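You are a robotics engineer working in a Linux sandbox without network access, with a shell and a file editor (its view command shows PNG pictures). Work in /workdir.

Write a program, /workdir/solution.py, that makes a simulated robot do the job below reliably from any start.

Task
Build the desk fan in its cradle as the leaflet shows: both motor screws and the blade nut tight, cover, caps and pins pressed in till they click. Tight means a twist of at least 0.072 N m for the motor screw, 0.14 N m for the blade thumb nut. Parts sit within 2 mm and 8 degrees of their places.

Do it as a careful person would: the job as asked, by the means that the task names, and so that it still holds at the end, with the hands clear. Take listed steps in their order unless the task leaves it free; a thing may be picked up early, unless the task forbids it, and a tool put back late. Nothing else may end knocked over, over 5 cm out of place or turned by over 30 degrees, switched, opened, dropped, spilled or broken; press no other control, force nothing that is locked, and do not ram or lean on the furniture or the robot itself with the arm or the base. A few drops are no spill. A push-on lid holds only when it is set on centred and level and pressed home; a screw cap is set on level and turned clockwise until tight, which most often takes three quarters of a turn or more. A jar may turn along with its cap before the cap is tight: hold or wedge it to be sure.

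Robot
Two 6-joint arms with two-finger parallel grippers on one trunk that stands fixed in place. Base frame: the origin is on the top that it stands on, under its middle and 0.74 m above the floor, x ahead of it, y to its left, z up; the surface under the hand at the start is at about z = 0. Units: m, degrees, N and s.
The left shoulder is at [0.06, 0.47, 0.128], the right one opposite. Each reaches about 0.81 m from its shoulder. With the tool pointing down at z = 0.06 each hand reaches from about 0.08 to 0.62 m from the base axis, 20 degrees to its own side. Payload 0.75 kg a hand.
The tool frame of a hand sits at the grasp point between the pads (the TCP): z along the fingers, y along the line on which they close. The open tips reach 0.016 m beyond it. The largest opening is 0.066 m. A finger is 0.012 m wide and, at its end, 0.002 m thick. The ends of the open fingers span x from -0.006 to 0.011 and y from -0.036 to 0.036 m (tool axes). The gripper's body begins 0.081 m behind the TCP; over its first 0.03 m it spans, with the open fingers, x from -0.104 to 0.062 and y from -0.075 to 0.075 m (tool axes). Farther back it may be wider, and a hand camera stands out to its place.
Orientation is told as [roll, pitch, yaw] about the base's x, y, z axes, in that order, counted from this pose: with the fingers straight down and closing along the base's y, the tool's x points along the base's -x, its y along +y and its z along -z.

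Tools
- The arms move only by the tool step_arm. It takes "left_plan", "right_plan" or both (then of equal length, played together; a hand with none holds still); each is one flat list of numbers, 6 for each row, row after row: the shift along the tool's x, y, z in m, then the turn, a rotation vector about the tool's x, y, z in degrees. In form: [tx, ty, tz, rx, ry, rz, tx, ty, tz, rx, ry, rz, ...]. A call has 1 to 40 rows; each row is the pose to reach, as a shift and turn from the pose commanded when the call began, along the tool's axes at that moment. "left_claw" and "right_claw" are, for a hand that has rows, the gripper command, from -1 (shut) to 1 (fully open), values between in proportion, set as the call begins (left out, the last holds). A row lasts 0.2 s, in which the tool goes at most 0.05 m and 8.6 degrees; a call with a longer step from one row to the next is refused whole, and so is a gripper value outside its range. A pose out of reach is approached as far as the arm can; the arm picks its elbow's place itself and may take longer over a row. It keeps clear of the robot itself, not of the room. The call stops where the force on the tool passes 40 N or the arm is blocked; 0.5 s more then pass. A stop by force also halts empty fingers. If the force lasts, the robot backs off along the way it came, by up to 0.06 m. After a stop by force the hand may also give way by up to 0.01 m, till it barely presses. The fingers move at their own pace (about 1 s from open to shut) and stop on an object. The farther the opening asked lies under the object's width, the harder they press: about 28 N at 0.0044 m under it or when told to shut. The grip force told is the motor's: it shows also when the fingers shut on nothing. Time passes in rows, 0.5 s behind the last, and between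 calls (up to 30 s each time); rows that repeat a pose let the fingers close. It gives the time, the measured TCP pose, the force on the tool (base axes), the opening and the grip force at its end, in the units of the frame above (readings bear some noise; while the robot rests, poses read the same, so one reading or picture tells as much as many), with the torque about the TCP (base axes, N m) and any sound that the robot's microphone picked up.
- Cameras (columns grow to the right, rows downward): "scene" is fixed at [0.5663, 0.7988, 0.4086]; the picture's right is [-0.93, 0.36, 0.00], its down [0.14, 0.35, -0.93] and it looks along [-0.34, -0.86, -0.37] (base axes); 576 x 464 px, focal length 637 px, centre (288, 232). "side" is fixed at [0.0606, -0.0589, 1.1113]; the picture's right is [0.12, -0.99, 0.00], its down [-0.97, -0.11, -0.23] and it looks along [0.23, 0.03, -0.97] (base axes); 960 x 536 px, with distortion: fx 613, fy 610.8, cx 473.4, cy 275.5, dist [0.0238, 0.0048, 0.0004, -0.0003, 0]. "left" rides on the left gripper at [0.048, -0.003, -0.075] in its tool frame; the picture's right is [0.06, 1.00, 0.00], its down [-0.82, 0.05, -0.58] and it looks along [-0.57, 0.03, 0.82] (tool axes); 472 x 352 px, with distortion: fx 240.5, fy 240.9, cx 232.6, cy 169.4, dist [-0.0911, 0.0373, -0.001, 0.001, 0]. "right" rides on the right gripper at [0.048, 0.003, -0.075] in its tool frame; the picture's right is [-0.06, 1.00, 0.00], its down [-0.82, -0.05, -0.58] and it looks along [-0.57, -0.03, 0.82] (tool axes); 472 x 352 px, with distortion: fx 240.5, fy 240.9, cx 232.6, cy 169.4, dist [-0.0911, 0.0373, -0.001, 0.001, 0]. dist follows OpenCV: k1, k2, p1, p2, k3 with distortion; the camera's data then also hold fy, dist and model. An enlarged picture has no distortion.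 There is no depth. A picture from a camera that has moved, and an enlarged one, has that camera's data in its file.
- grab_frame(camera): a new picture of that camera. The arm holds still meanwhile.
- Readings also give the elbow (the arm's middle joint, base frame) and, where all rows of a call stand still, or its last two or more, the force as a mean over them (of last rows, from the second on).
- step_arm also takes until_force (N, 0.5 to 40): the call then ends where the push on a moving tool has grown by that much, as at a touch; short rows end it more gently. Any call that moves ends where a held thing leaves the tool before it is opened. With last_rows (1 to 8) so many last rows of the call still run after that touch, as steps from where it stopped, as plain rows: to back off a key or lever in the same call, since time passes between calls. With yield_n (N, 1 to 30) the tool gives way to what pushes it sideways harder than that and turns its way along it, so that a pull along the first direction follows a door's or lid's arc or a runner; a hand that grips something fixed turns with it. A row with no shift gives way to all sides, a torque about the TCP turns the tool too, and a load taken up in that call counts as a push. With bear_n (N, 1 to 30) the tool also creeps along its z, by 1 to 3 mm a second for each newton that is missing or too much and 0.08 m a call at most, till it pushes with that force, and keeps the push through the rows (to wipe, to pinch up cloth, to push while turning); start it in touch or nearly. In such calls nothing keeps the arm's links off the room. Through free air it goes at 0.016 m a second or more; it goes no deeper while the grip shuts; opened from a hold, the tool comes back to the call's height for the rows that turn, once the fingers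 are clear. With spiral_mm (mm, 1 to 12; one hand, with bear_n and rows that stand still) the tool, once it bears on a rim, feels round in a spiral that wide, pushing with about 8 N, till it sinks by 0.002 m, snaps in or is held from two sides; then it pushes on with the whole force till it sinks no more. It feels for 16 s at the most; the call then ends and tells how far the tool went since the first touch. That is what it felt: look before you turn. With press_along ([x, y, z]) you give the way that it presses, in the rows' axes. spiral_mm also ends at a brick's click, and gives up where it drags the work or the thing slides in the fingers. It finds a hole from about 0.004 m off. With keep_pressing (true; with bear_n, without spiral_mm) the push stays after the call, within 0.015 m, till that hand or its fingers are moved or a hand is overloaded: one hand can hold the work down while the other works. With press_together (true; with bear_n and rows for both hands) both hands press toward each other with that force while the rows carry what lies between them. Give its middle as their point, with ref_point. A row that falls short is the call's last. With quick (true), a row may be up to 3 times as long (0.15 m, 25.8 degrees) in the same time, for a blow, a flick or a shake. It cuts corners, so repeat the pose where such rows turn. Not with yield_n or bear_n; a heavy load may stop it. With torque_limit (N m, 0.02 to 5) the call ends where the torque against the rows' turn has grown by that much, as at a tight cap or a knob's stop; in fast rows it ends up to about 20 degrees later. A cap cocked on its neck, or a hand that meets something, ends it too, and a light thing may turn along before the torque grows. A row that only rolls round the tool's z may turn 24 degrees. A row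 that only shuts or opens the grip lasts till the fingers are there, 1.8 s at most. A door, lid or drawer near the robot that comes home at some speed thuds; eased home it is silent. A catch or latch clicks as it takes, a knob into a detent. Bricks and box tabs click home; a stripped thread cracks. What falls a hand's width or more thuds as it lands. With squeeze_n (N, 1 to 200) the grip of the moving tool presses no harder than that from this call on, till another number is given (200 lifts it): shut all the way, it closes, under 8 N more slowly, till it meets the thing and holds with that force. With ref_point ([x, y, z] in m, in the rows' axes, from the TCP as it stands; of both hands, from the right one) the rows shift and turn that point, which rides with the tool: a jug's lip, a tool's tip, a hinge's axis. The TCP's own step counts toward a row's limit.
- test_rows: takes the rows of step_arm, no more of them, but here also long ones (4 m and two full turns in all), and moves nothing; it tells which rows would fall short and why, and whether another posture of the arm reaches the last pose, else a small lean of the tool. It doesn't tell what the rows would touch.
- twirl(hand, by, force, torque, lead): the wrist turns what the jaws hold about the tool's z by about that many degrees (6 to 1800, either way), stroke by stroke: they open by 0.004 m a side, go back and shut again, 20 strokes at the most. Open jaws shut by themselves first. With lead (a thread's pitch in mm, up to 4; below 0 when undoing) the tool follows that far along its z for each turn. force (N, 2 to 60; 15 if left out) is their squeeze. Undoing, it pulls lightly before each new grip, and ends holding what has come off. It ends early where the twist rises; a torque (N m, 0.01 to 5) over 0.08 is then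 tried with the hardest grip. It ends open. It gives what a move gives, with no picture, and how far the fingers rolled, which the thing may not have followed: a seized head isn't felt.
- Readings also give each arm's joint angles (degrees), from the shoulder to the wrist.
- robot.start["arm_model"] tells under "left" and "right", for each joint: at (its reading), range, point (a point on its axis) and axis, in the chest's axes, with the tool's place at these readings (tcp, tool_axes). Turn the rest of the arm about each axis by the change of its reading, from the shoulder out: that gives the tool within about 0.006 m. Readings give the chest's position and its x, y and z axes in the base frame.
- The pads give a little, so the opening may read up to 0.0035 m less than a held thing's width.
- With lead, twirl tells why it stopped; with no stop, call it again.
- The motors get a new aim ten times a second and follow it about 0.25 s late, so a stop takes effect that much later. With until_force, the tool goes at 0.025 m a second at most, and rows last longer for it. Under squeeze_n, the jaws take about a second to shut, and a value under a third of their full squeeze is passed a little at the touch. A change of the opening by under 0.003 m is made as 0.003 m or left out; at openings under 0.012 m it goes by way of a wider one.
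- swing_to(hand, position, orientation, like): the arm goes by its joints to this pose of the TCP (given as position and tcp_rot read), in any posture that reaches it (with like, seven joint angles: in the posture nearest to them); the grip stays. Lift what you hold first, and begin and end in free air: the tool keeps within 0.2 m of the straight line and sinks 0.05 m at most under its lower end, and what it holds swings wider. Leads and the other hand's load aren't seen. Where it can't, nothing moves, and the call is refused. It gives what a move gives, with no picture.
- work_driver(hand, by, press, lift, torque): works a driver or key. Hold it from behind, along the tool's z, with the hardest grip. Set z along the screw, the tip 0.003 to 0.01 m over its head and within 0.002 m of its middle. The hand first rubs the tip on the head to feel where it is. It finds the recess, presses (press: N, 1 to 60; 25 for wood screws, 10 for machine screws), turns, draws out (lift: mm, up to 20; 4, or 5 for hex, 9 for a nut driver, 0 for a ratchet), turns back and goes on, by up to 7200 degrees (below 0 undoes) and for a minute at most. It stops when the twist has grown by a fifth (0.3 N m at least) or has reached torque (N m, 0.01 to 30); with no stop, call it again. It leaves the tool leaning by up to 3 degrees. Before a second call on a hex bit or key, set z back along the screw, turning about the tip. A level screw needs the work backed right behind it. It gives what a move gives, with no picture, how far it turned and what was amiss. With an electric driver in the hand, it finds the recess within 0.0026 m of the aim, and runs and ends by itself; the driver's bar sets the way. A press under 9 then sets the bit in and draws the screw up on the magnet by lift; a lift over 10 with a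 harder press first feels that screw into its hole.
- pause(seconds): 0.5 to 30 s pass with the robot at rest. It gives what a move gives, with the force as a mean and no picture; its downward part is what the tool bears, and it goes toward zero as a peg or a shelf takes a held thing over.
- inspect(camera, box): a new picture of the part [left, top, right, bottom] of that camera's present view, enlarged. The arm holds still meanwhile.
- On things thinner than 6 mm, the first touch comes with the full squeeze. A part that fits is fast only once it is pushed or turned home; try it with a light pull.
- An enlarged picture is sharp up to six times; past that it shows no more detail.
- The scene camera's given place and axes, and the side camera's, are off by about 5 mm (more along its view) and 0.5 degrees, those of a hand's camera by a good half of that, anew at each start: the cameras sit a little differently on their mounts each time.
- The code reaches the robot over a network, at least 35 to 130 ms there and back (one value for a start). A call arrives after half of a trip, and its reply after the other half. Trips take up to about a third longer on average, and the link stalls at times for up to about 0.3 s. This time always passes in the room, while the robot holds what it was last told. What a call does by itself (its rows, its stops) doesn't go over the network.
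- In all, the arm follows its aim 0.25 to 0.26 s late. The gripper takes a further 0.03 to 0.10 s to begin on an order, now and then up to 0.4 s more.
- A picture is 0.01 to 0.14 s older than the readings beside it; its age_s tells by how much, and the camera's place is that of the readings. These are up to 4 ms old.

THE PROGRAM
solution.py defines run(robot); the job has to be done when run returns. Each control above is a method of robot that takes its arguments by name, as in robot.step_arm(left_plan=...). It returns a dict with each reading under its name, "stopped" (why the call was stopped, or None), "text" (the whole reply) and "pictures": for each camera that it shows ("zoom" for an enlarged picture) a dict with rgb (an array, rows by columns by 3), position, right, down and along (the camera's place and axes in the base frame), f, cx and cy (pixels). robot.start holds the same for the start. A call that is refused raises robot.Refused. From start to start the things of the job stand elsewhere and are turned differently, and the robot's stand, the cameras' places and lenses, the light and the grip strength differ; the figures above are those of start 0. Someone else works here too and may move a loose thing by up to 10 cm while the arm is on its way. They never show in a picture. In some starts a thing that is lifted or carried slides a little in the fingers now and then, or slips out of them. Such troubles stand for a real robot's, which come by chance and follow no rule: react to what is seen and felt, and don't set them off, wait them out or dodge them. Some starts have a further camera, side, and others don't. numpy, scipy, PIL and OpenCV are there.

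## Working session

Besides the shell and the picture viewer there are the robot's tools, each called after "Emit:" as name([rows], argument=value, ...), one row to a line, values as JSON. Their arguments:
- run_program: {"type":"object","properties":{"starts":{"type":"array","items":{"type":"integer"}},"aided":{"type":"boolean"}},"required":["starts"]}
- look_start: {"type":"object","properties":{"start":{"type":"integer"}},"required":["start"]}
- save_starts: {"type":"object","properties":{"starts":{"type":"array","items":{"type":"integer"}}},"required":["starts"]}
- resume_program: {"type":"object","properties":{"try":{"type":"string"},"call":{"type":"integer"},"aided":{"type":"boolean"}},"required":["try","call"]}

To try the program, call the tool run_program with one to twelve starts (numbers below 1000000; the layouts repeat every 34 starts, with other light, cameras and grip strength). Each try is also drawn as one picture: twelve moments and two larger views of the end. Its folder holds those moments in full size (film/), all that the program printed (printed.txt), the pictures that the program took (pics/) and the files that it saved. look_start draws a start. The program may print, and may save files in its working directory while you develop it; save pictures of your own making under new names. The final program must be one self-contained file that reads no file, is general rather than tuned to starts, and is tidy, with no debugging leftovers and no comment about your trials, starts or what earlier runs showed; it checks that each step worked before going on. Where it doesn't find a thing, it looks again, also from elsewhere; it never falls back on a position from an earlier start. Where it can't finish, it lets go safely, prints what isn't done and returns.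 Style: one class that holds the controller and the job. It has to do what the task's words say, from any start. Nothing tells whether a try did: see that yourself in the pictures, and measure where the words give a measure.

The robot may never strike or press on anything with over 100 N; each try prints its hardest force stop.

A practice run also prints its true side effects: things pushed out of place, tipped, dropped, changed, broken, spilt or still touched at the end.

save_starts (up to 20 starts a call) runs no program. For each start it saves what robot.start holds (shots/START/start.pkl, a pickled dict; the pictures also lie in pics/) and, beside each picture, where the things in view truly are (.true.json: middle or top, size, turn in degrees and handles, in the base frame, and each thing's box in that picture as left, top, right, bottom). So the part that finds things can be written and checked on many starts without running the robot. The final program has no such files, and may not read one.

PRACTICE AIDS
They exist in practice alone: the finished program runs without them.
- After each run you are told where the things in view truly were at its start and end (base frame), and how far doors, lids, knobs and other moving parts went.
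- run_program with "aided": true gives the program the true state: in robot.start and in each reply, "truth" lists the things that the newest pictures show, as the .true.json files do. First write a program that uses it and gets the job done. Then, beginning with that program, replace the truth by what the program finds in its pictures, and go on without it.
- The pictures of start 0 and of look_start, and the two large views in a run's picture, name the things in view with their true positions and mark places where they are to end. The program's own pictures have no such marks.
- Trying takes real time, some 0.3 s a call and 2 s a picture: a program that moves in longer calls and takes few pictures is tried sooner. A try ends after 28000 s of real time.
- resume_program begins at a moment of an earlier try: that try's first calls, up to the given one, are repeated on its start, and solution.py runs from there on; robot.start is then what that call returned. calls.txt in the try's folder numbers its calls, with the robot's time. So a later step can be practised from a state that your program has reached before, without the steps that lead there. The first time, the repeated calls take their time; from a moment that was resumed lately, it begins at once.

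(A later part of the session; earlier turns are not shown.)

```bash
cd /workdir; cat src/30_vision.py src/40_look.py src/42_survey.py
```

```text
    # ---------------------------------------------------------- edge fitting

    @staticmethod
    def project(picture, points):
        """Pixels and depths of points."""
        seen = apply(picture.view, points)
        depth = np.maximum(seen[..., 2], 1e-3)
        return seen[..., :2] / depth[..., None] * picture.f + picture.centre, depth

    @staticmethod
    def hides(model, points, eye):
        """Whether the model stands between the eye and each point (all in its frame)."""
        way = unit(eye - points)
        if not model.top:
            probes = points[:, None] + way[:, None] * np.arange(0.8, 34, 1.2)[:, None] * MM
            hidden = np.zeros(len(points), bool)
            for a, b, ra, rb, _ in model.tubes:
                share = (probes - a) @ (b - a) / norm(b - a) ** 2
                off = norm(probes - a - share[..., None] * (b - a))
                hidden |= ((share > 0) & (share < 1) & (off < ra + (rb - ra) * share - 0.35 * MM)).any(1)
            return hidden
        rise = np.maximum(way[:, 2], 0.05)
        near = np.maximum((model.floor - points[:, 2]) / rise, 1.2 * MM)
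        far = np.minimum((model.top - points[:, 2]) / rise, norm(eye - points))
        run = near[:, None] + np.maximum(far - near, 0)[:, None] * np.linspace(0, 1, 48) ** 1.5
        probes = points[:, None] + way[:, None] * run[..., None]
        cells = np.clip(np.round(probes[..., :2] / MM * 2 + 400).astype(int), 0, 799)
        return (model.relief[cells[..., 1], cells[..., 0]] > probes[..., 2] + 0.3 * MM).any(1)

    @staticmethod
    def behind_fingers(picture, points):
        """Whether a finger stands between the camera and each point."""
        both = np.vstack([inverse(picture.view)[:3, 3], points])
        hidden = np.zeros(len(points), bool)
        for (tool, width), side in itertools.product(picture.hands, (1, -1)):
            local = apply(inverse(tool), both) * (1, side, 1) - (0, width / 2, 0)
            outside = local @ FINGER_WEDGE[:, :3].T - FINGER_WEDGE[:, 3]
            at_eye, at_point = outside[0], outside[1:]
            slope = at_point - at_eye
            cut = -at_eye / np.where(np.abs(slope) < 1e-12, 1e-12, slope)
            enter = np.where(slope < 0, cut, 0).max(1)
            leave = np.where(slope >= 0, cut, 1).min(1)
            hidden |= np.maximum(enter, 0) < np.minimum(leave, 1)
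        return hidden

    def edges(self, model, pose, picture, screens=()):
        """The model's edge points that the picture can show, with tangents and tints."""
        eye = inverse(picture.view @ pose)[:3, 3]
        points, tangents, tints = [model.points], [model.tangents], [model.tints]
        for a, b, ra, rb, tint in model.tubes:
            axis = unit(b - a)
            across = eye - a - axis * ((eye - a) @ axis)
            lean = (ra + (rb - ra) * ((eye - a) @ axis) / norm(b - a)) / max(norm(across), 1e-6)
            if abs(lean) < 0.9:
                count = max(int(norm(b - a) / model.step), 2)
                share = ((np.arange(count) + 0.5) / count)[:, None]
                for side in (1, -1):
                    out = unit(across) * lean + side * np.cross(axis, unit(across)) * np.sqrt(1 - lean ** 2)
                    start, end = a + out * ra, b + out * rb
                    points.append(start + (end - start) * share)
                    tangents.append(np.tile(side * unit(end - start), (count, 1)))
                    tints.append(np.tile(tint, (count, 1)))
        points, tangents, tints = np.vstack(points), np.vstack(tangents), np.vstack(tints)
        pixels, depth = self.project(picture, apply(pose, points))
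        shown = (pixels > 4).all(1) & (pixels < np.array(picture.image.shape[1::-1]) - 5).all(1) & (depth > 0.02)
        points, tangents, tints = points[shown], tangents[shown], tints[shown]
        shown = ~self.hides(model, points, eye) & ~self.behind_fingers(picture, apply(pose, points))
        for other, place in screens:
            into = inverse(place) @ pose
            shown &= ~self.hides(other, apply(into, points), apply(into, eye))
        return points[shown], tangents[shown], tints[shown]

    def outline(self, picture, pose, points, tangents):
        """Pixels, outward normals and pixels per metre of edge points."""
        pixels, depth = self.project(picture, apply(pose, points))
        along = unit(self.project(picture, apply(pose, points + tangents * 1e-4))[0] - pixels)
        return pixels, np.c_[-along[:, 1], along[:, 0]], picture.f / depth

    @staticmethod
    def slopes(picture, pixels, normals, span):
        """How the colour falls across each edge point, up to a span (px) either way, and the sharp part of that."""
        along = np.c_[normals[:, 1], -normals[:, 0]]
        line = pixels[:, None] + normals[:, None] * np.arange(-span - 1, span + 2)[:, None]
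        profile = 0
        for aside in (-1.5, 0, 1.5):
            at = (line + aside * along[:, None]).astype(np.float32)
            profile = profile + cv2.remap(picture.image, at, None, cv2.INTER_LINEAR, borderMode=cv2.BORDER_REPLICATE) / 3
        fall = profile[:, :-2] - profile[:, 2:]
        return fall, fall - cv2.blur(fall, (7, 1), borderType=cv2.BORDER_REPLICATE)

    def proof(self, model, pose, picture, screens):
        """The number of the model's edge points at which an edge stands out from the picture's grain."""
        points, tangents, _ = self.edges(model, pose, picture, screens)
        if len(points) < 6:
            return 0.0
        sharp = norm(cv2.blur(self.slopes(picture, *self.outline(picture, pose, points, tangents)[:2], 13)[1], (1, 5)))
        return np.clip((sharp[:, 12:15].max(1) / (np.median(sharp) + 0.01) - 2.5) / 1.5, 0, 1).sum()

    def match(self, picture, pixels, normals, tints, reach):
        """For each edge point the offset (px) and contrast of the best edge within its reach (px)."""
        span = int(np.clip(np.ceil(reach.max()), 2, 40)) + 2
        fall, sharp = self.slopes(picture, pixels, normals, span + 1)
        fall = np.where(tints.any(1)[:, None], np.einsum("nkc,nc->nk", fall, tints), norm(sharp) * 1.5)
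        before, here, after = fall[:, :-2], fall[:, 1:-1], fall[:, 2:]
        offsets = np.arange(-span, span + 1)
        peak = (here > before) & (here >= after) & (np.abs(offsets) <= reach[:, None] + 1)
        strong = np.maximum(np.where(peak, here, 0).max(1, keepdims=True), 1e-6)
        merit = np.where(peak, np.minimum(here / strong, 0.6), 0) * np.exp(-(offsets / reach[:, None]) ** 2)
        rows, best = np.arange(len(pixels)), merit.argmax(1)
        a, b, c = before[rows, best], here[rows, best], after[rows, best]
        fine = np.clip((a - c) / np.minimum(2 * (a - 2 * b + c), -1e-6), -0.5, 0.5)
        return offsets[best] + fine, np.where(merit[rows, best] > 0, b, 0)

    def fit(self, model, pictures, guess, slack, reach, screens=(), prior=None):
        """Fits the model's pose to the pictures.

        slack: how far (mm, degrees; the model's axes) it may lie from the prior pose.
        reach: how far (mm) from the guess its edges are sought at first.
        The result tells the share of the edges that were found, the share found exactly, a merit
        to choose among fits by, and how sure the pose is.
        """
        pose, prior = guess, guess if prior is None else prior
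        stiffness = 1 / np.r_[np.array(slack, float) * UNITS, model.doubt] ** 2
        result = SimpleNamespace(pose=guess, share=0.0, count=0, shown=0, exact=0.0, merit=0.0, grip=np.zeros((6, 6)))
        reaches = [reach] + [r for r in (4.0, 2.5, 1.5, 1.0) if r < reach] + [0.7, 0.6]
        for number, reach in enumerate(reaches):
            if number in (0, 2):
                sets = [(p, *self.edges(model, pose, p, screens)) for p in pictures]
                sets = [s for s in sets if len(s[1])]
            if not sets:
                return result
            rows, misses, contrasts, noises = [], [], [], []
            for picture, points, tangents, tints in sets:
                pixels, normals, scale = self.outline(picture, pose, points, tangents)
                offset, contrast = self.match(picture, pixels, normals, tints, np.maximum(reach * MM * scale, 1.5))
                to_camera = picture.view @ pose
                seen = apply(to_camera, points)
                pull = np.c_[normals, -(normals * seen[:, :2]).sum(1) / seen[:, 2]] @ to_camera[:3, :3]
                rows.append(np.c_[pull, np.cross(points, pull), (pull * (points - model.middle)).sum(1)])
                misses.append(offset / scale)
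                contrasts.append(contrast)
                noises.append(np.hypot(0.25 / scale, 0.08 * MM))
            rows, misses, contrasts, noises = (np.concatenate(x) for x in (rows, misses, contrasts, noises))
            trust = np.clip((contrasts - 1.0) / 4.0, 0, 1)
            away, change = np.r_[step_of(inverse(prior) @ pose), 0], np.zeros(7)
            for limit in (1.2, 0.8, 0.6, 0.45):
                limit = np.maximum(limit * reach * MM, 4 * noises)
                weight = trust * np.clip(1 - ((misses - rows @ change) / limit) ** 2, 0, 1) ** 2 / (3 * noises) ** 2
                grip = rows.T @ (rows * weight[:, None])
                change = np.linalg.solve(grip + np.diag(stiffness), rows.T @ (weight * misses) - stiffness * away)
            pose = pose @ motion(change[:6])
        off = np.abs(misses - rows @ change) / noises
        found, exact = trust * (off < 3), trust * np.exp(-off ** 2 / 2)
        return SimpleNamespace(pose=pose, share=found.mean(), count=found.sum(), shown=len(found), exact=exact.mean(),
                               merit=exact.sum() * exact.mean(), grip=grip[:6, :6])

    def search(self, model, picture, guess, radius, yaws, grain, keep=3, screens=()):
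        """The best few poses among the guess shifted (mm) and turned on the level."""
        pivot = shift(*apply(guess, model.middle))
        blur = max(0.55 * grain * MM * picture.f / self.project(picture, pivot[:3, 3])[1], 0.6)
        shrink = min(1.0, 1.2 / blur)
        image = cv2.resize(picture.image, None, fx=shrink, fy=shrink, interpolation=cv2.INTER_AREA)
        image = cv2.GaussianBlur(image, (0, 0), blur * shrink)
        fine = min(1.0, 2.2 * shrink)
        edges = self.grain_of(cv2.resize(picture.image, None, fx=fine, fy=fine, interpolation=cv2.INTER_AREA))
        edges = cv2.resize(cv2.GaussianBlur(edges, (0, 0), blur * fine), image.shape[1::-1]) * max(blur * fine, 1) * 1.5
        slopes = np.dstack([cv2.Sobel(image, cv2.CV_32F, 1, 0) / 4, cv2.Sobel(image, cv2.CV_32F, 0, 1) / 4, edges])
        slopes[[0, -1]] = slopes[:, [0, -1]] = 0
        side = np.arange(-int(radius / grain), int(radius / grain) + 1) * grain * MM
        grid = np.array([(x, y, 0) for x in side for y in side if np.hypot(x, y) <= radius * MM + 1e-9])
        found, listed = [], np.inf
        for yaw in yaws:
            pose = pivot @ turn(z=yaw) @ inverse(pivot) @ guess
            if abs(yaw - listed) > 20:
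                listed, shown = yaw, self.edges(model, pose, picture, screens)
                points, tangents, tints = (x[::max(len(shown[0]) // 90, 1)] for x in shown)
            if len(points) < 8:
                continue
            pixels, normals, _ = self.outline(picture, pose, points, tangents)
            at = np.round((self.project(picture, apply(pose, points) + grid[:, None])[0] + 0.5) * shrink - 0.5).astype(int)
            slope = slopes[np.clip(at[..., 1], 0, len(image) - 1), np.clip(at[..., 0], 0, image.shape[1] - 1)]
            (x, y), fall = normals.T, -((slope[..., :3] * normals[:, :1] + slope[..., 3:6] * normals[:, 1:]) * tints).sum(2)
            sharp = slope[..., 6] * (x * x - y * y) + slope[..., 7] * 2 * x * y
            score = np.where(tints.any(1), fall / (np.abs(fall) + 4), sharp).mean(1)
            found.append((score.max(), shift(*grid[score.argmax()]) @ pose, points))
        best = []
        for _, pose, points in sorted(found, key=lambda item: -item[0]):
            if all(norm(apply(pose, points) - apply(other, points)).max() > 4 * grain * MM for other in best):
                best.append(pose)
            if len(best) == keep:
                break
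        return best

    # --------------------------------------------------------------- looking

    def picture(self, arm, points=None, margin=6.0, most=5.0):
        """An undistorted picture from a hand's camera, enlarged to the points with a margin (mm)."""
        size, lens = arm.size, arm.lens
        low, high = np.zeros(2), size
        if points is not None:
            seen = apply(inverse(self.tool(arm) @ arm.mount), points)
            depth = np.maximum(seen[:, 2:], 0.02)
            rays = np.clip(np.vstack([(seen[:, :2] + way * margin * MM) / depth for way in (1, -1)]), -1.2, 1.2)
            square = (rays ** 2).sum(1, keepdims=True)
            pixels = rays * (1 + lens["dist"][0] * square + lens["dist"][1] * square ** 2) * lens["f"]
            pixels = np.clip(pixels + (lens["cx"], lens["cy"]), 0, size)
            span = size * np.clip((np.ptp(pixels, axis=0) / size).max(), 1 / most, 1)
            low = np.clip((pixels.min(0) + pixels.max(0) - span) / 2, 0, size - span)
            high = low + span
        return self.snap(arm, low, high)

    def snap(self, arm, low, high):
        shot = self.robot.inspect(camera=arm.name, box=np.r_[low, high].tolist())["pictures"]["zoom"]
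        read = self.told_angles(arm, self.told_camera(shot) @ inverse(arm.told_mount))
        tool, mate = chain(arm.base, read + arm.zeros)[6], self.other(arm)
        image = shot["rgb"].astype(np.float32)
        return SimpleNamespace(image=cv2.GaussianBlur(image, (0, 0), 0.7), f=shot["f"], read=read, tool=tool,
                               centre=np.array([shot["cx"], shot["cy"]]) - 0.5, view=inverse(tool @ arm.mount),
                               hands=[(tool, arm.width), (self.tool(mate), mate.width)])

    def eye_pose(self, arm, target, distance, roll=0.0, slant=(0.0, 0.0), up=0.25):
        """The tool pose from which the camera sees the target, above the fingers, from that far.

        slant: the line of sight's lean (degrees) outward from the shoulder and to the left of that.
        roll: the camera's turn about that line; at 0 the fingers are on the shoulder's side.
        """
        out = np.degrees(np.arctan2(*(np.array(target) - arm.base[:3, 3])[1::-1]))
        sight = shift(*target) @ turn(z=out) @ turn(slant[1], -slant[0]) @ turn(z=roll - 90) @ turn(x=180)
        return sight @ shift(z=-distance) @ turn(x=-np.degrees(np.arctan(up))) @ inverse(arm.mount)

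    # ----------------------------------------------------------- calibration

    def match_readings(self):
        """Learns how the told places of the cameras go with the told tool poses."""
        steps = {arm.name: [] for arm in self.arms}
        for _ in range(4):
            self.note(self.robot.pause(seconds=1.5))
            for arm in self.arms:
                shot = self.robot.inspect(camera=arm.name, box=[0, 0, *arm.size.tolist()])["pictures"]["zoom"]
                steps[arm.name].append(step_of(inverse(self.told_pose(arm.name) @ arm.told_mount) @ self.told_camera(shot)))
        for arm in self.arms:
            arm.told_mount = arm.told_mount @ motion(np.mean(steps[arm.name][1:], 0))

    def recalibrate(self, arm):
        """Fits the arm's errors to all its sights of the cradle."""
        reads = np.array([sight.read for sight in arm.sights])

        def misses(errors):
            base, zeros, mount = self.geometry(arm, errors)
            cameras = chain(base, reads + zeros)[:, 6] @ mount
            return np.array([sight.scale @ step_of(camera @ sight.cradle) for sight, camera in zip(arm.sights, cameras)])

        for number in range(6):
            miss = misses(arm.errors)
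            trust = 1 / np.sqrt(1 + (miss ** 2).sum(1, keepdims=True) / (15 if number > 2 else np.inf))
            slopes = np.array([((misses(arm.errors + step) - miss) * trust).ravel() for step in np.eye(18) * 1e-6]).T / 1e-6
            rows = np.r_[slopes, np.diag(1 / DOUBT)]
            arm.errors = arm.errors - np.linalg.lstsq(rows, np.r_[(miss * trust).ravel(), arm.errors / DOUBT], rcond=None)[0]
        arm.base, arm.zeros, arm.mount = self.geometry(arm, arm.errors)
        self.note_stands()
        return (misses(arm.errors) ** 2).sum(1)

    def sight_cradle(self, arm):
        """Finds the cradle in a new picture and adds that to the arm's sights."""
        count = len(arm.sights)
        picture = self.picture(arm) if count < 2 else self.picture(arm, CRADLE.points, 25 if count < 4 else 8)
        tries = [(12, 2, (0,))] * (count > 3) + [(40, 3, (-4, 0, 4))] * (count > 0) + [(110, 4.5, range(-8, 9, 4))]
        for radius, grain, yaws in tries:
            fits = []
            for guess in self.search(CRADLE, picture, shift(), radius, yaws, grain):
                for lean in [(0, 0)] + [(4, 0), (-4, 0), (0, 4), (0, -4)] * (radius > 20):
                    rough = self.fit(CRADLE, [picture], guess @ turn(*lean), (20, 20, 20, 5, 5, 5), 3 * grain)
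                    fits.append(self.fit(CRADLE, [picture], rough.pose, (20, 20, 20, 5, 5, 5), 3))
            best = max(fits, key=lambda fit: fit.count, default=None)
            if best and best.share > 0.62 and best.count > 200:
                noise = 2 * np.linalg.inv(best.grip) + np.diag(np.array([0.25, 0.25, 0.25, 0.06, 0.06, 0.06]) * UNITS) ** 2
                arm.sights.append(SimpleNamespace(read=picture.read, cradle=picture.view @ best.pose,
                                                  scale=np.linalg.inv(np.linalg.cholesky(noise))))
                return self.recalibrate(arm)

    def calibrate(self, arm):
        """Looks at the cradle from many sides to learn where the arm and its camera truly are."""
        views = [(0.36, 0, (10, 0)), (0.34, 60, (15, 0)), (0.34, -60, (15, 0)), (0.3, 0, (-5, 15)), (0.3, 180, (15, 0)),
                 (0.27, 110, (30, -15)), (0.27, -110, (30, 15)), (0.3, 0, (30, -20)), (0.25, 90, (0, 10)),
                 (0.25, -90, (0, -10)), (0.24, 150, (-5, -12)), (0.24, -150, (35, 12)), (0.26, 30, (20, 25)),
                 (0.26, -30, (-5, -22)), (0.3, 75, (35, 0)), (0.3, -75, (5, 20)), (0.33, 20, (0, 0))]
        for distance, roll, slant in views:
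            for _ in range(40):
                goal = posture(arm.base, self.eye_pose(arm, (0.015, 0, 0), distance, roll, slant, 0.3))
                if goal is not None and self.room(arm, goal) > 0.03 and chain(arm.base, goal)[6, 2, 3] > 0.11:
                    self.travel(arm, goal, rest=2)
                    misses = self.sight_cradle(arm)
                    if misses is not None and (misses < 25).sum() >= 12:
                        return
                    break
                distance, roll = distance + self.random.normal(0.002, 0.01), roll + self.random.normal(0, 8)
                slant = slant + self.random.normal((1, 0), 3)
        if len(arm.sights) < 6:
            raise Trouble("the cradle wasn't found")


    # ---------------------------------------------------------------- survey

    def go_and_see(self, arm, target, distance, floor, slant=(0, 0), scatter=14):
        """Takes the arm to a free posture in which its camera sees the target; tells whether there was one.

        floor: the least height of the tool. scatter: how far (degrees) the slant may stray.
        """
        self.park(self.other(arm))
        best = (np.inf, None)
        for attempt in range(260):
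            if attempt > 90 and best[1] is not None:
                break
            away = self.random.normal(0, scatter * (0.4 + attempt / 130), 2)
            far = distance * self.random.uniform(0.92, 1.08 + attempt / 1000)
            pose = self.eye_pose(arm, target, far, self.random.uniform(-180, 180), away + slant)
            goal = posture(arm.base, pose)
            if goal is None or pose[2, 3] < floor or goal[2] < 30 * DEG:
                continue
            cost = norm(away) / 10 + np.abs(goal - self.angles(arm)).max() * 0.5
            if cost < best[0] and self.room(arm, goal, width=OPEN).min() > 0.022:
                sight = np.linspace(target, (pose @ arm.mount)[:3, 3], 12)[4:]
                if self.gaps(sight).min() > 0.012:
                    best = (cost, goal)
        if best[1] is not None:
            self.travel(arm, best[1], rest=3)
            if arm.width < 0.05:
                self.set_claw(arm, OPEN)
        return best[1] is not None

    def nearer(self, point):
        """Both arms, the one nearer to the point first."""
        return sorted(self.arms, key=lambda arm: norm(arm.base[:2, 3] - point[:2]))

    def panorama(self, arm):
        """Four enlarged pictures of what lies beyond the fingers, joined into one."""
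        tiles = [self.snap(arm, arm.size * corner, arm.size * np.add(corner, 0.35))
                 for corner in itertools.product((0.18, 0.47), (0.02, 0.31))]
        whole, size = SimpleNamespace(**vars(tiles[-1])), np.array(tiles[0].image.shape[1::-1])
        rays = np.array([(np.array([(0, 0), size]) - tile.centre) / tile.f for tile in tiles])
        low, high = np.sort(rays[:, 0], 0)[1], np.sort(rays[:, 1], 0)[-2]
        whole.centre, total = -low * whole.f, 0
        fade = np.outer(*(np.minimum(np.arange(n), np.arange(n)[::-1]) + 0.01 for n in size[::-1])).astype(np.float32)
        for tile in tiles:
            scale = whole.f / tile.f
            layers = np.dstack([tile.image * fade[..., None], fade])
            total = total + cv2.warpAffine(layers, np.c_[np.eye(2) * scale, whole.centre - tile.centre * scale],
                                           ((high - low) * whole.f).astype(int))
        whole.image = total[..., :3] / np.maximum(total[..., 3:], 1e-6)
        return whole

    def note_leaflet(self, pictures):
        """Narrows the room kept for the leaflet to where it stands."""
        guesses = [guess for picture in pictures for guess in self.search(LEAFLET, picture, shift(0.195), 60, range(-12, 13), 4, 2)]
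        fits = [self.fit(LEAFLET, pictures, guess, (30, 30, 1, 0.3, 0.3, 5), 8) for guess in guesses]
        best = max(fits, key=lambda fit: fit.count, default=None)
        if best and best.share > 0.7 and best.count > 60:
            self.blocks["leaflet"] = np.array([(*apply(best.pose, (0.1 + 0.006 * i, 0, 0))[:2] / MM, heading(best.pose),
                                                102 - 6 * i, 213, 0, 26 + 20.8 * i) for i in range(13)])

    def sweep(self, spots):
        """Overlapping pictures of the bench round the spots."""
        pictures = []
        for arm in self.arms:
            for x, y in spots:
                if (y > 0) == (arm is self.left) and self.go_and_see(arm, (x, y, 0), 0.29, 0.12):
                    pictures.append(self.panorama(arm))
        return pictures
```

```bash
cd /workdir; cat src/44_detect.py src/50_things.py
```

```text
    # ------------------------------------------------------------- detecting

    @staticmethod
    def grain_of(image):
        """For each pixel how surely a sharp edge runs there, times the cosine and sine of twice its angle."""
        across, down = (cv2.Sobel(image, cv2.CV_32F, *order) / 4 for order in ((1, 0), (0, 1)))
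        energy = (across ** 2 + down ** 2).mean(2) + 1e-6
        ridge = np.maximum(np.sqrt(energy) - cv2.GaussianBlur(np.sqrt(energy), (0, 0), 1.5), 0) ** 2
        sure = ridge / (ridge + 0.8 * np.median(energy) + 0.1 + 0.01 * energy) / energy
        return np.dstack([(across ** 2 - down ** 2).mean(2) * sure, 2 * (across * down).mean(2) * sure])

    def chart(self, pictures, z, cell):
        """The pictures' edges as seen from straight above on a level, each place from its best picture."""
        origin = np.array([AREA[0][0], AREA[1][0], z]) * MM
        size = (np.ptp(AREA, axis=1) / cell).astype(int)
        chart, best = np.zeros((*size[::-1], 2), np.float32), np.zeros(size[::-1], np.float32)
        for picture in pictures:
            height, width = picture.image.shape[:2]
            pixels = np.dstack(np.meshgrid(np.linspace(0, width, 48), np.linspace(0, height, 36))).reshape(-1, 2)
            camera = inverse(picture.view)
            rays = np.c_[(pixels - picture.centre) / picture.f, np.ones(len(pixels))] @ camera[:3, :3].T
            points = camera[:3, 3] + rays * ((origin[2] - camera[2, 3]) / np.minimum(rays[:, 2], -0.3))[:, None]
            free = np.pad(~self.behind_fingers(picture, points).reshape(36, 48)[1:-1, 1:-1], 1).astype(np.uint8)
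            inward = np.clip(cv2.distanceTransform(free, cv2.DIST_L2, 3) - 1, 0, 9)
            worth = (inward * unit(rays)[:, 2].reshape(36, 48) ** 4).astype(np.float32)
            cells = (points - origin)[:, :2] / (cell * MM)
            low, high = np.clip([cells.min(0), cells.max(0)], 0, size).astype(int)
            if (high - low).min() > 20:
                warp = cv2.findHomography(cells[free.ravel() > 0] - low, pixels[free.ravel() > 0])[0]
                fine = max(int(round(cell * MM * picture.f / camera[2, 3] * 0.7)), 1)
                finer = np.array([[1, 0, (1 - fine) / 2], [0, 1, (1 - fine) / 2], [0, 0, fine]])
                level = cv2.warpPerspective(picture.image, warp @ finer, (high - low) * fine, flags=cv2.INTER_LINEAR | cv2.WARP_INVERSE_MAP,
                                            borderMode=cv2.BORDER_REPLICATE)
                edges = cv2.resize(self.grain_of(level), high - low, interpolation=cv2.INTER_AREA) * fine
                worth = cv2.warpPerspective(cv2.resize(worth, (width, height)), warp, high - low, flags=cv2.INTER_LINEAR | cv2.WARP_INVERSE_MAP)
                box = np.s_[low[1]:high[1], low[0]:high[0]]
                better = worth > best[box]
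                chart[box][better], best[box][better] = edges[better], worth[better]
        return chart, origin

    def spot(self, part, rest, pictures, count):
        """The poses on the open bench at which the part's edges match the pictures best.

        rest: its pose at the bench's origin.
        """
        fold = 1 if 30 < tilt(rest) < 150 else part.fold
        above = SimpleNamespace(view=inverse(shift(z=2) @ DOWN), f=2000, centre=np.array([500, 500]), hands=[],
                                image=np.empty((1000, 1000, 0)))
        points, tangents, _ = self.edges(part.model, rest, above)
        points, tangents = apply(rest, points) / MM, tangents @ rest[:3, :3].T
        near = np.abs(points[:, 2] - part.level) < 6.5
        points, angles = points[near, :2], np.arctan2(tangents[near, 1], tangents[near, 0])
        reach = norm(points).max()
        cell = 0.8 if reach < 22 else 1.5
        chart, origin = self.chart(pictures, part.level, cell)
        half = int(reach / cell) + 2
        yaws = np.linspace(0, 360 / fold, int(2 * np.pi * reach / fold / (2.4 * cell)), endpoint=False) if fold else [0]
        best, turns = np.full(chart.shape[:2], -np.inf, np.float32), np.zeros(chart.shape[:2])
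        chart = cv2.copyMakeBorder(cv2.GaussianBlur(chart, (0, 0), 1.0), half, half, half, half, cv2.BORDER_CONSTANT)
        for yaw in yaws:
            at = np.round(points @ turn(z=yaw)[:2, :2].T / cell).astype(int) + half
            twice = 2 * (angles + yaw * DEG)
            template = np.zeros((2 * half + 1, 2 * half + 1, 2), np.float32)
            np.add.at(template, (at[:, 1], at[:, 0]), -np.c_[np.cos(twice), np.sin(twice)])
            score = cv2.matchTemplate(chart, template, cv2.TM_CCORR) / len(points)
            turns[score > best], best = yaw, np.maximum(best, score)
        return [spot @ rest for spot in self.peaks(best, turns, origin, cell, count)]

    def spot_lying(self, part, pictures, count, floor):
        """The poses at which a part may lie flat: where both its ends and both sides of its head and its shank show."""
        cell, rest, pad = 0.8, lie(part, floor + part.lies[0][0], part.lies[0][1]), 40
        chart, origin = self.chart(pictures, floor + part.level, cell)
        chart, middle = np.pad(chart, ((pad, pad), (pad, pad), (0, 0))), part.model.middle[2]
        sides = [np.linspace((a[2] - middle, side * r), (b[2] - middle, side * r), int(norm(b - a) / (1.6 * MM)) + 3)[1:-1]
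                 for a, b, r, _, _ in part.model.tubes[:2] for side in (1, -1)]
        ends = []
        for z, inward in ((part.model.points[:, 2].min(), MM), (part.model.points[:, 2].max(), -MM)):
            r = 0.7 * norm(part.model.points[part.model.points[:, 2] == z, :2]).max()
            ends.append(np.linspace((z + inward - middle, -r), (z + inward - middle, r), 4))
        height, width = np.subtract(chart.shape[:2], 2 * pad)
        best, turns = np.zeros((height, width), np.float32), np.zeros((height, width))
        for yaw in range(0, 360, 10):
            across, score = chart @ np.float32([np.cos(2 * yaw * DEG), np.sin(2 * yaw * DEG)]), 1
            along, across = (cv2.GaussianBlur(np.clip(way * across, 0, 0.3), (0, 0), 0.9) for way in (-1, 1))
            for edges, strokes in ((along, sides), (cv2.dilate(across, np.ones((5, 5), np.uint8)), ends)):
                for stroke in strokes:
                    cells = np.round(stroke @ turn(z=yaw)[:2, :2].T / (cell * MM)).astype(int) + pad
                    score = score * (sum(edges[y:y + height, x:x + width] for x, y in cells) / len(cells) + 0.005)
            turns[score > best], best = yaw, np.maximum(best, score)
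        return [spot @ rest for spot in self.peaks(best ** (1 / 6), turns, origin, cell, count)]

    def peaks(self, score, turns, origin, cell, count):
        """The places and turns of the highest scores on a chart, leaving out those inside tall things."""
        rows, columns = np.nonzero((score >= cv2.dilate(score, np.ones((15, 15), np.uint8))) & (score > 0.01))
        spots = origin * (1, 1, 0) + np.c_[columns, rows, 0 * rows] * cell * MM
        free = self.gaps(spots + (0, 0, 12.5 * MM)) > 0
        order = np.argsort(-score[rows, columns] * free)[:min(count, free.sum())]
        return [lying(*spots[i, :2], turns[rows[i], columns[i]]) for i in order]

    def views_of(self, point, pictures, least=8 * MM):
        """The pictures that show the point with that much room round it, the best first."""
        rooms = []
        for picture in pictures:
            pixel, depth = self.project(picture, point)
            room = np.r_[pixel, picture.image.shape[1::-1] - pixel].min() * depth / picture.f
            if room > least and depth > 0.05:
                rooms.append((room - 0.1 * self.behind_fingers(picture, point + RING).mean(), picture))
        return [picture for _, picture in sorted(rooms, key=lambda item: -item[0])]

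    def detect(self, part, pictures, least=0.42):
        """The pose of the part on the bench that the pictures bear out best, or None."""
        best, others = (least, None), np.vstack([self.blocks[thing.name] for thing in self.things if thing.name in self.blocks])
        poses = [pose for pose in self.spot(part, shift(), pictures, 30) if self.gaps(pose[:3, 3], blocks=others) > 0]
        for rank, pose in enumerate(poses):
            views = self.views_of(apply(pose, part.model.middle), pictures, 0.02 - part.radius)[:4]
            for guess in [pose, pose @ turn(z=180)][:1 + (part.fold == 1)] if views else ():
                fits = []
                for picture in views:
                    fits.append(self.fit(part.model, [picture], guess, self.slack(part, 8, 1, 0.3, 8), 4))
                    if fits[0].share < 0.3:
                        break
                merit = sum(fit.count for fit in fits) / (sum(fit.shown for fit in fits) + 12) - 0.08 * (rank > 0)
                if merit > best[0]:
                    best = (merit, max(fits, key=lambda fit: fit.count).pose)
        return best[1]

    def lying_fits(self, part, picture, poses, radius, yaws):
        """The best few fits of a part with a head and a shank near the poses."""
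        guesses = [guess for pose in poses for guess in self.search(part.model, picture, pose, radius, yaws if tilt(pose) < 170 else (0,), 1, 2)]
        fits = [self.fit(part.model, [picture], guess, LYING_SLACK, 2.5, [(CRADLE, shift())]) for guess in guesses]
        return sorted(fits, key=lambda fit: -fit.merit)[:3]

    def suspects(self, part, pictures, floor):
        """The places where a part with a head and a shank may lie, or stand on its head, the likeliest first."""
        axis, (height, lean) = np.linspace((0, 0, 0.1), (0, 0, 1.9), 6) * part.model.middle, part.lies[-1]
        poses = [pose for pose in self.spot_lying(part, pictures, 30, floor)
                 if self.gaps(apply(pose, axis) * (1, 1, 0) + (0, 0, (floor + 12.5) * MM)).min() > -MM][:len(pictures) // 2 + 5]
        if lean == 180:
            poses += self.spot(part, lie(part, floor + height, lean), pictures, len(pictures) // 4 + 2)
        return [apply(pose, part.model.middle) for pose in poses]

    # ---------------------------------------------------------------- things

    def add_thing(self, part, pose):
        thing = SimpleNamespace(part=part, name=f"{part.name} {len(self.things)}", fitted=False, tight=False, failed=[])
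        self.things.append(thing)
        self.note_thing(thing, pose)
        return thing

    def note_thing(self, thing, pose, anchor=True):
        """Records where a thing is (None: unknown) and the room that it takes.

        anchor: whether later looks are to keep to this height.
        """
        thing.pose, part = pose, thing.part
        if pose is None:
            self.blocks.pop(thing.name, None)
            return
        if anchor:
            thing.height = apply(pose, part.model.middle)[2]
        if tilt(pose) < 12:
            blocks = part.blocks + (0, 0, heading(pose), 0, 0, 0, pose[2, 3] / MM)
            blocks[:, :2] = apply(pose, part.blocks[:, :3] * (MM, MM, 0))[:, :2] / MM
        else:
            thing.pose = pose if part.fold else belly_down(pose)
            balls = part.balls if part.fold else part.balls[part.balls[:, 3] > MM]
            (x, y, z), r = apply(pose, balls[:, :3]).T / MM, balls[:, 3] / MM
            blocks = np.c_[x, y, 0 * r, r, r, r, z + r]
        self.blocks[thing.name] = blocks

    def all_of(self, part):
        return [thing for thing in self.things if thing.part is part]

    def the(self, part):
        return self.all_of(part)[0]

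    @staticmethod
    def middle(thing):
        return apply(thing.pose, thing.part.model.middle)

    def screens(self, arm, thing):
        """The other things that may hide some of the thing from the arm's camera."""
        screens = [(CRADLE, shift())] * bool(thing.part.lies)
        for other in self.things:
            if arm.load is not None and other is arm.load.thing:
                if other is not thing:
                    screens.append((other.part.model, self.tool(arm) @ arm.load.pose))
            elif other is not thing and other.name in self.blocks:
                apart = norm(other.pose[:2, 3] - thing.pose[:2, 3])
                if apart < other.part.radius + thing.part.radius + 0.03:
                    screens.append((WHIRL if other.part is ROTOR and other.fitted else other.part.model, other.pose))
        return screens

    def close_up(self, arm, part, pose, margin):
        return self.picture(arm, apply(pose, part.balls[:, :3]), margin + part.balls[:, 3].max() / MM)

    @staticmethod
    def slack(part, aside, up, lean, spin):
        return aside, aside, up, lean, lean, spin if part.fold else 0.01

    def locate(self, arm, thing, radius, askew=False):
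        """Fits a thing in a new picture; it is sought that far (mm) from where it was.

        askew: whether it may also be higher or lower, or tilted.
        """
        part, screens, upright = thing.part, self.screens(arm, thing), tilt(thing.pose) < 30
        picture = self.close_up(arm, part, thing.pose, radius + 3)
        guesses = [thing.pose]
        if radius > 3:
            yaws = (0,) if upright and not part.fold else range(0, 360 // part.fold, 4) if upright and radius > 10 else (-5, 0, 5)
            guesses += self.search(part.model, picture, thing.pose, radius, yaws, 1, 2, screens)
        free, reach, least = 8 if radius > 3 else 2, 2 + askew, 0.0
        if part is SCREW and upright:
            leans = [shift(z=0.016) @ turn(x, y) @ shift(z=-0.016) for x, y in ((0, 0), (10, 0), (-10, 0), (0, 10), (0, -10))]
            guesses, reach, least = [guess @ lean for guess in guesses for lean in leans], 1.2, 0.6 if askew else 0.48
        slack = self.slack(part, free, *(3, 4) if askew else (1.5, 0.4), free) if upright else (1, 8, 8, 10, 2, 0.01)
        fits = [self.fit(part.model, [picture], guess, slack, reach, screens,
                         raised(guess, thing.height - apply(guess, part.model.middle)[2])) for guess in guesses]
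        best = max(fits, key=lambda fit: fit.merit)
        clear = self.proof(part.model, best.pose, picture, screens) > best.shown * (0.3 if part is SCREW else 0.45)
        if clear and best.share > 0.5 and best.exact > least and best.count > (50 if thing.fitted else 25):
            self.note_thing(thing, best.pose, askew)
            return True
        return False

    def look_at(self, thing, askew=False):
        """Takes a camera to where the thing was; returns the arm that then sees it, or None."""
        middle = self.middle(thing)
        for arm in self.nearer(middle):
            if self.go_and_see(arm, middle, 0.14 + thing.part.radius, middle[2] + 0.05, scatter=10):
                return arm if self.locate(arm, thing, 12, askew) else None
        return None

    def check_load(self, arm):
        """Fits the held thing in a new picture; tells whether it was seen."""
        load, part = arm.load, arm.load.part
        if not self.holds(arm):
            raise Trouble(f"the {part.name} isn't held")
        picture = self.close_up(arm, part, self.tool(arm) @ load.pose, 7)
        pivot, small = picture.tool @ shift(*FINGER_ENDS), part in (SCREW, PIN)
        slack = self.slack(part, 2, 1.5, 6 if small else 3, 3)
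        near = list(itertools.product((0, 1, -1)[:3 if part is SCREW else 1], (0,), (0, 6, -6), (0, 6, -6)[:3 if small else 1], (0,)))
        far = [(*slid, 0, 0) for slid in itertools.product((0, 4, -4), (0, 4, -3), (0, 12, -12, 24, -24)) if any(slid)]
        far += itertools.product((0,), (0,), (0, 12, -12), (0,), (10, -10, 20, -20))
        fits = []
        for slides, least in ((near, 0.85 if small else 0.6), (far, 0.7 if small else 0.45)):
            for x, z, lean, roll, skew in slides:
                moved = pivot @ shift(x * MM, 0, z * MM) @ turn(roll, lean, skew) @ shift(*-FINGER_ENDS)
                fit = self.fit(part.model, [picture], moved @ load.pose, slack, 1.2 if part is SCREW else 2.5,
                               prior=picture.tool @ load.taken if slides is near else None)
                fits.append((fit.merit * (1 if slides is near else 0.8), slides is far, fit))
            _, slid, best = max(fits, key=lambda item: item[0])
            if best.share > least and best.count > 20:
                load.pose = inverse(picture.tool) @ best.pose
                if slid or norm(step_of(inverse(load.taken) @ load.pose) / UNITS / slack) > 2.5:
                    load.taken = load.pose
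                return True
        return False

    @staticmethod
    def holds(arm):
        return arm.load.width - min(5 * MM, arm.load.width / 2) < arm.width < arm.load.width + 3.5 * MM

    # ------------------------------------------------------------- searching

    def lying_seen(self, part, pictures, middle, radius):
        """The pose of the part with a head and a shank that all the pictures show near a point, or None."""
        best, screens, floor = (0.61, None), [(CRADLE, shift())], max(middle[2] / MM - part.level - 12, 0)
        tubes, fixtures = part.balls[part.balls[:, 3] > MM], np.vstack([self.blocks[name] for name in ("plate", "brackets", "rack")])
        poses = [shift(*middle[:2]) @ lie(part, floor + height, lean) for height, lean in part.lies]
        for rough in [fit for picture in pictures for fit in self.lying_fits(part, picture, poses, radius, range(0, 360, 8))]:
            fits = [rough] * len(pictures)
            for reach in (3, 1):
                fits = [self.fit(part.model, [picture], fit.pose, LYING_SLACK, reach, screens) for picture, fit in zip(pictures, fits)]
            found = sum(fit.exact * fit.shown + self.proof(part.model, fit.pose, picture, screens) for picture, fit in zip(pictures, fits))
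            apart = step_of(shift(*-part.model.middle) @ inverse(fits[0].pose) @ fits[-1].pose @ shift(*part.model.middle)) / UNITS
            sunk = min((tubes[:, 3] - self.gaps(apply(fit.pose, tubes[:, :3]), blocks=fixtures)).max() for fit in fits) / MM
            share = found / (2 * max(sum(fit.shown for fit in fits), 130) + 20) - max(sunk - 2, 0) / 20
            share -= max(norm(apart[3:5]) - 8, 0) / 100 + max(norm(apart[:3]) - 5, 0) / 50
            if share > best[0]:
                best = (share, [(picture, fit) for picture, fit in zip(pictures, fits) if fit.count > 30])
        if not best[1]:
            return None
        middles = np.array([apply(fit.pose, part.model.middle) for _, fit in best[1]])
        rays = unit(middles - [inverse(picture.view)[:3, 3] for picture, _ in best[1]])
        weights = np.eye(3) - 0.9 * rays[:, :, None] * rays[:, None]
        middle = np.linalg.solve(weights.sum(0), np.einsum("nij,nj->i", weights, middles))
        x, y, z = unit(sum(fit.pose[:3, 2] for _, fit in best[1]))
        height, lean = middle[2] / MM, np.degrees(np.arccos(z))
        plate = 8 * (self.gaps(middle * (1, 1, 0), blocks=self.blocks["plate"]) < 0)
        flats = [(flat + rise, slope) for flat, slope in (part.lies[0], part.lies[-1]) for rise in (0, plate)]
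        height, lean = next((flat for flat in flats if abs(flat[0] - height) < 2.6 and abs(flat[1] - lean) < 4), (height - 0.7, lean))
        return lying(*middle[:2], np.degrees(np.arctan2(y, x))) @ lie(part, height, lean)

    def examine(self, part, middle):
        """Finds out from two sides how a part with a head and a shank lies near a point; None if there is none."""
        reach, radius = part.model.middle[2] + 3 * MM, max(part.radius / MM, 10)
        for arm in self.nearer(middle):
            pictures = [self.picture(arm, [middle], radius + reach / MM) for slant in ((12, 22), (12, -22))
                        if self.go_and_see(arm, middle, 0.13 + reach, middle[2] + 0.05, slant, 7)]
            if pictures:
                return self.lying_seen(part, pictures, middle, radius)
        return None

    def strays(self, part, pictures, floor=0):
        """Yields the poses of parts with a head and a shank that the pictures lead to and that aren't known yet."""
        tried = []
        for middle in self.suspects(part, pictures, floor):
            known = [self.middle(thing) for thing in self.all_of(part) if thing.pose is not None]
            if all(norm(middle[:2] - other[:2]) > 0.011 for other in known + tried):
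                tried.append(middle)
                pose = self.examine(part, middle)
                if pose is not None and all(norm(apply(pose, part.model.middle) - other) > 0.006 for other in known):
                    yield pose

    def find_pins(self, pictures):
        lost = [pin for pin in self.all_of(PIN) if pin.pose is None]
        for pin, pose in zip(lost, self.strays(PIN, pictures)):
            self.note_thing(pin, pose)

    def find(self, thing):
        """Looks for a thing where it was last, then round about, then all over the bench."""
        last, rounds = (thing.part, thing.pose), [SPOTS, [(x + 0.06, y - 0.07) for x, y in SPOTS]]
        upright, tipped = (MOTOR, TIPPED_MOTOR) if thing.part in (MOTOR, TIPPED_MOTOR) else [thing.part] * 2

        def note(part, pose):
            thing.part = part
            self.note_thing(thing, pose)
            return pose is not None

        if thing.pose is not None:
            x, y, _ = self.middle(thing)
            if tilt(thing.pose) < 30 and (self.look_at(thing, True) or self.look_at(thing, True)):
                return
            note(upright, None)
            if tipped.lies and note(tipped, self.examine(tipped, np.array([x, y, tipped.level * MM]))):
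                return
            rounds = [[(x, y)], [(x + 0.08 * a, y + 0.08 * b) for a, b in CORNERS]] + rounds
        for spots in rounds:
            pictures = self.sweep(spots)
            if not upright.lies and note(upright, self.detect(upright, pictures, 0.42 if len(spots) > 4 else 0.55)) and self.look_at(thing):
                return
            note(upright, None)
            if tipped.lies and note(tipped, next(self.strays(tipped, pictures), None)):
                return
        note(*last)
        raise Trouble(f"the {thing.part.name} wasn't found")
```

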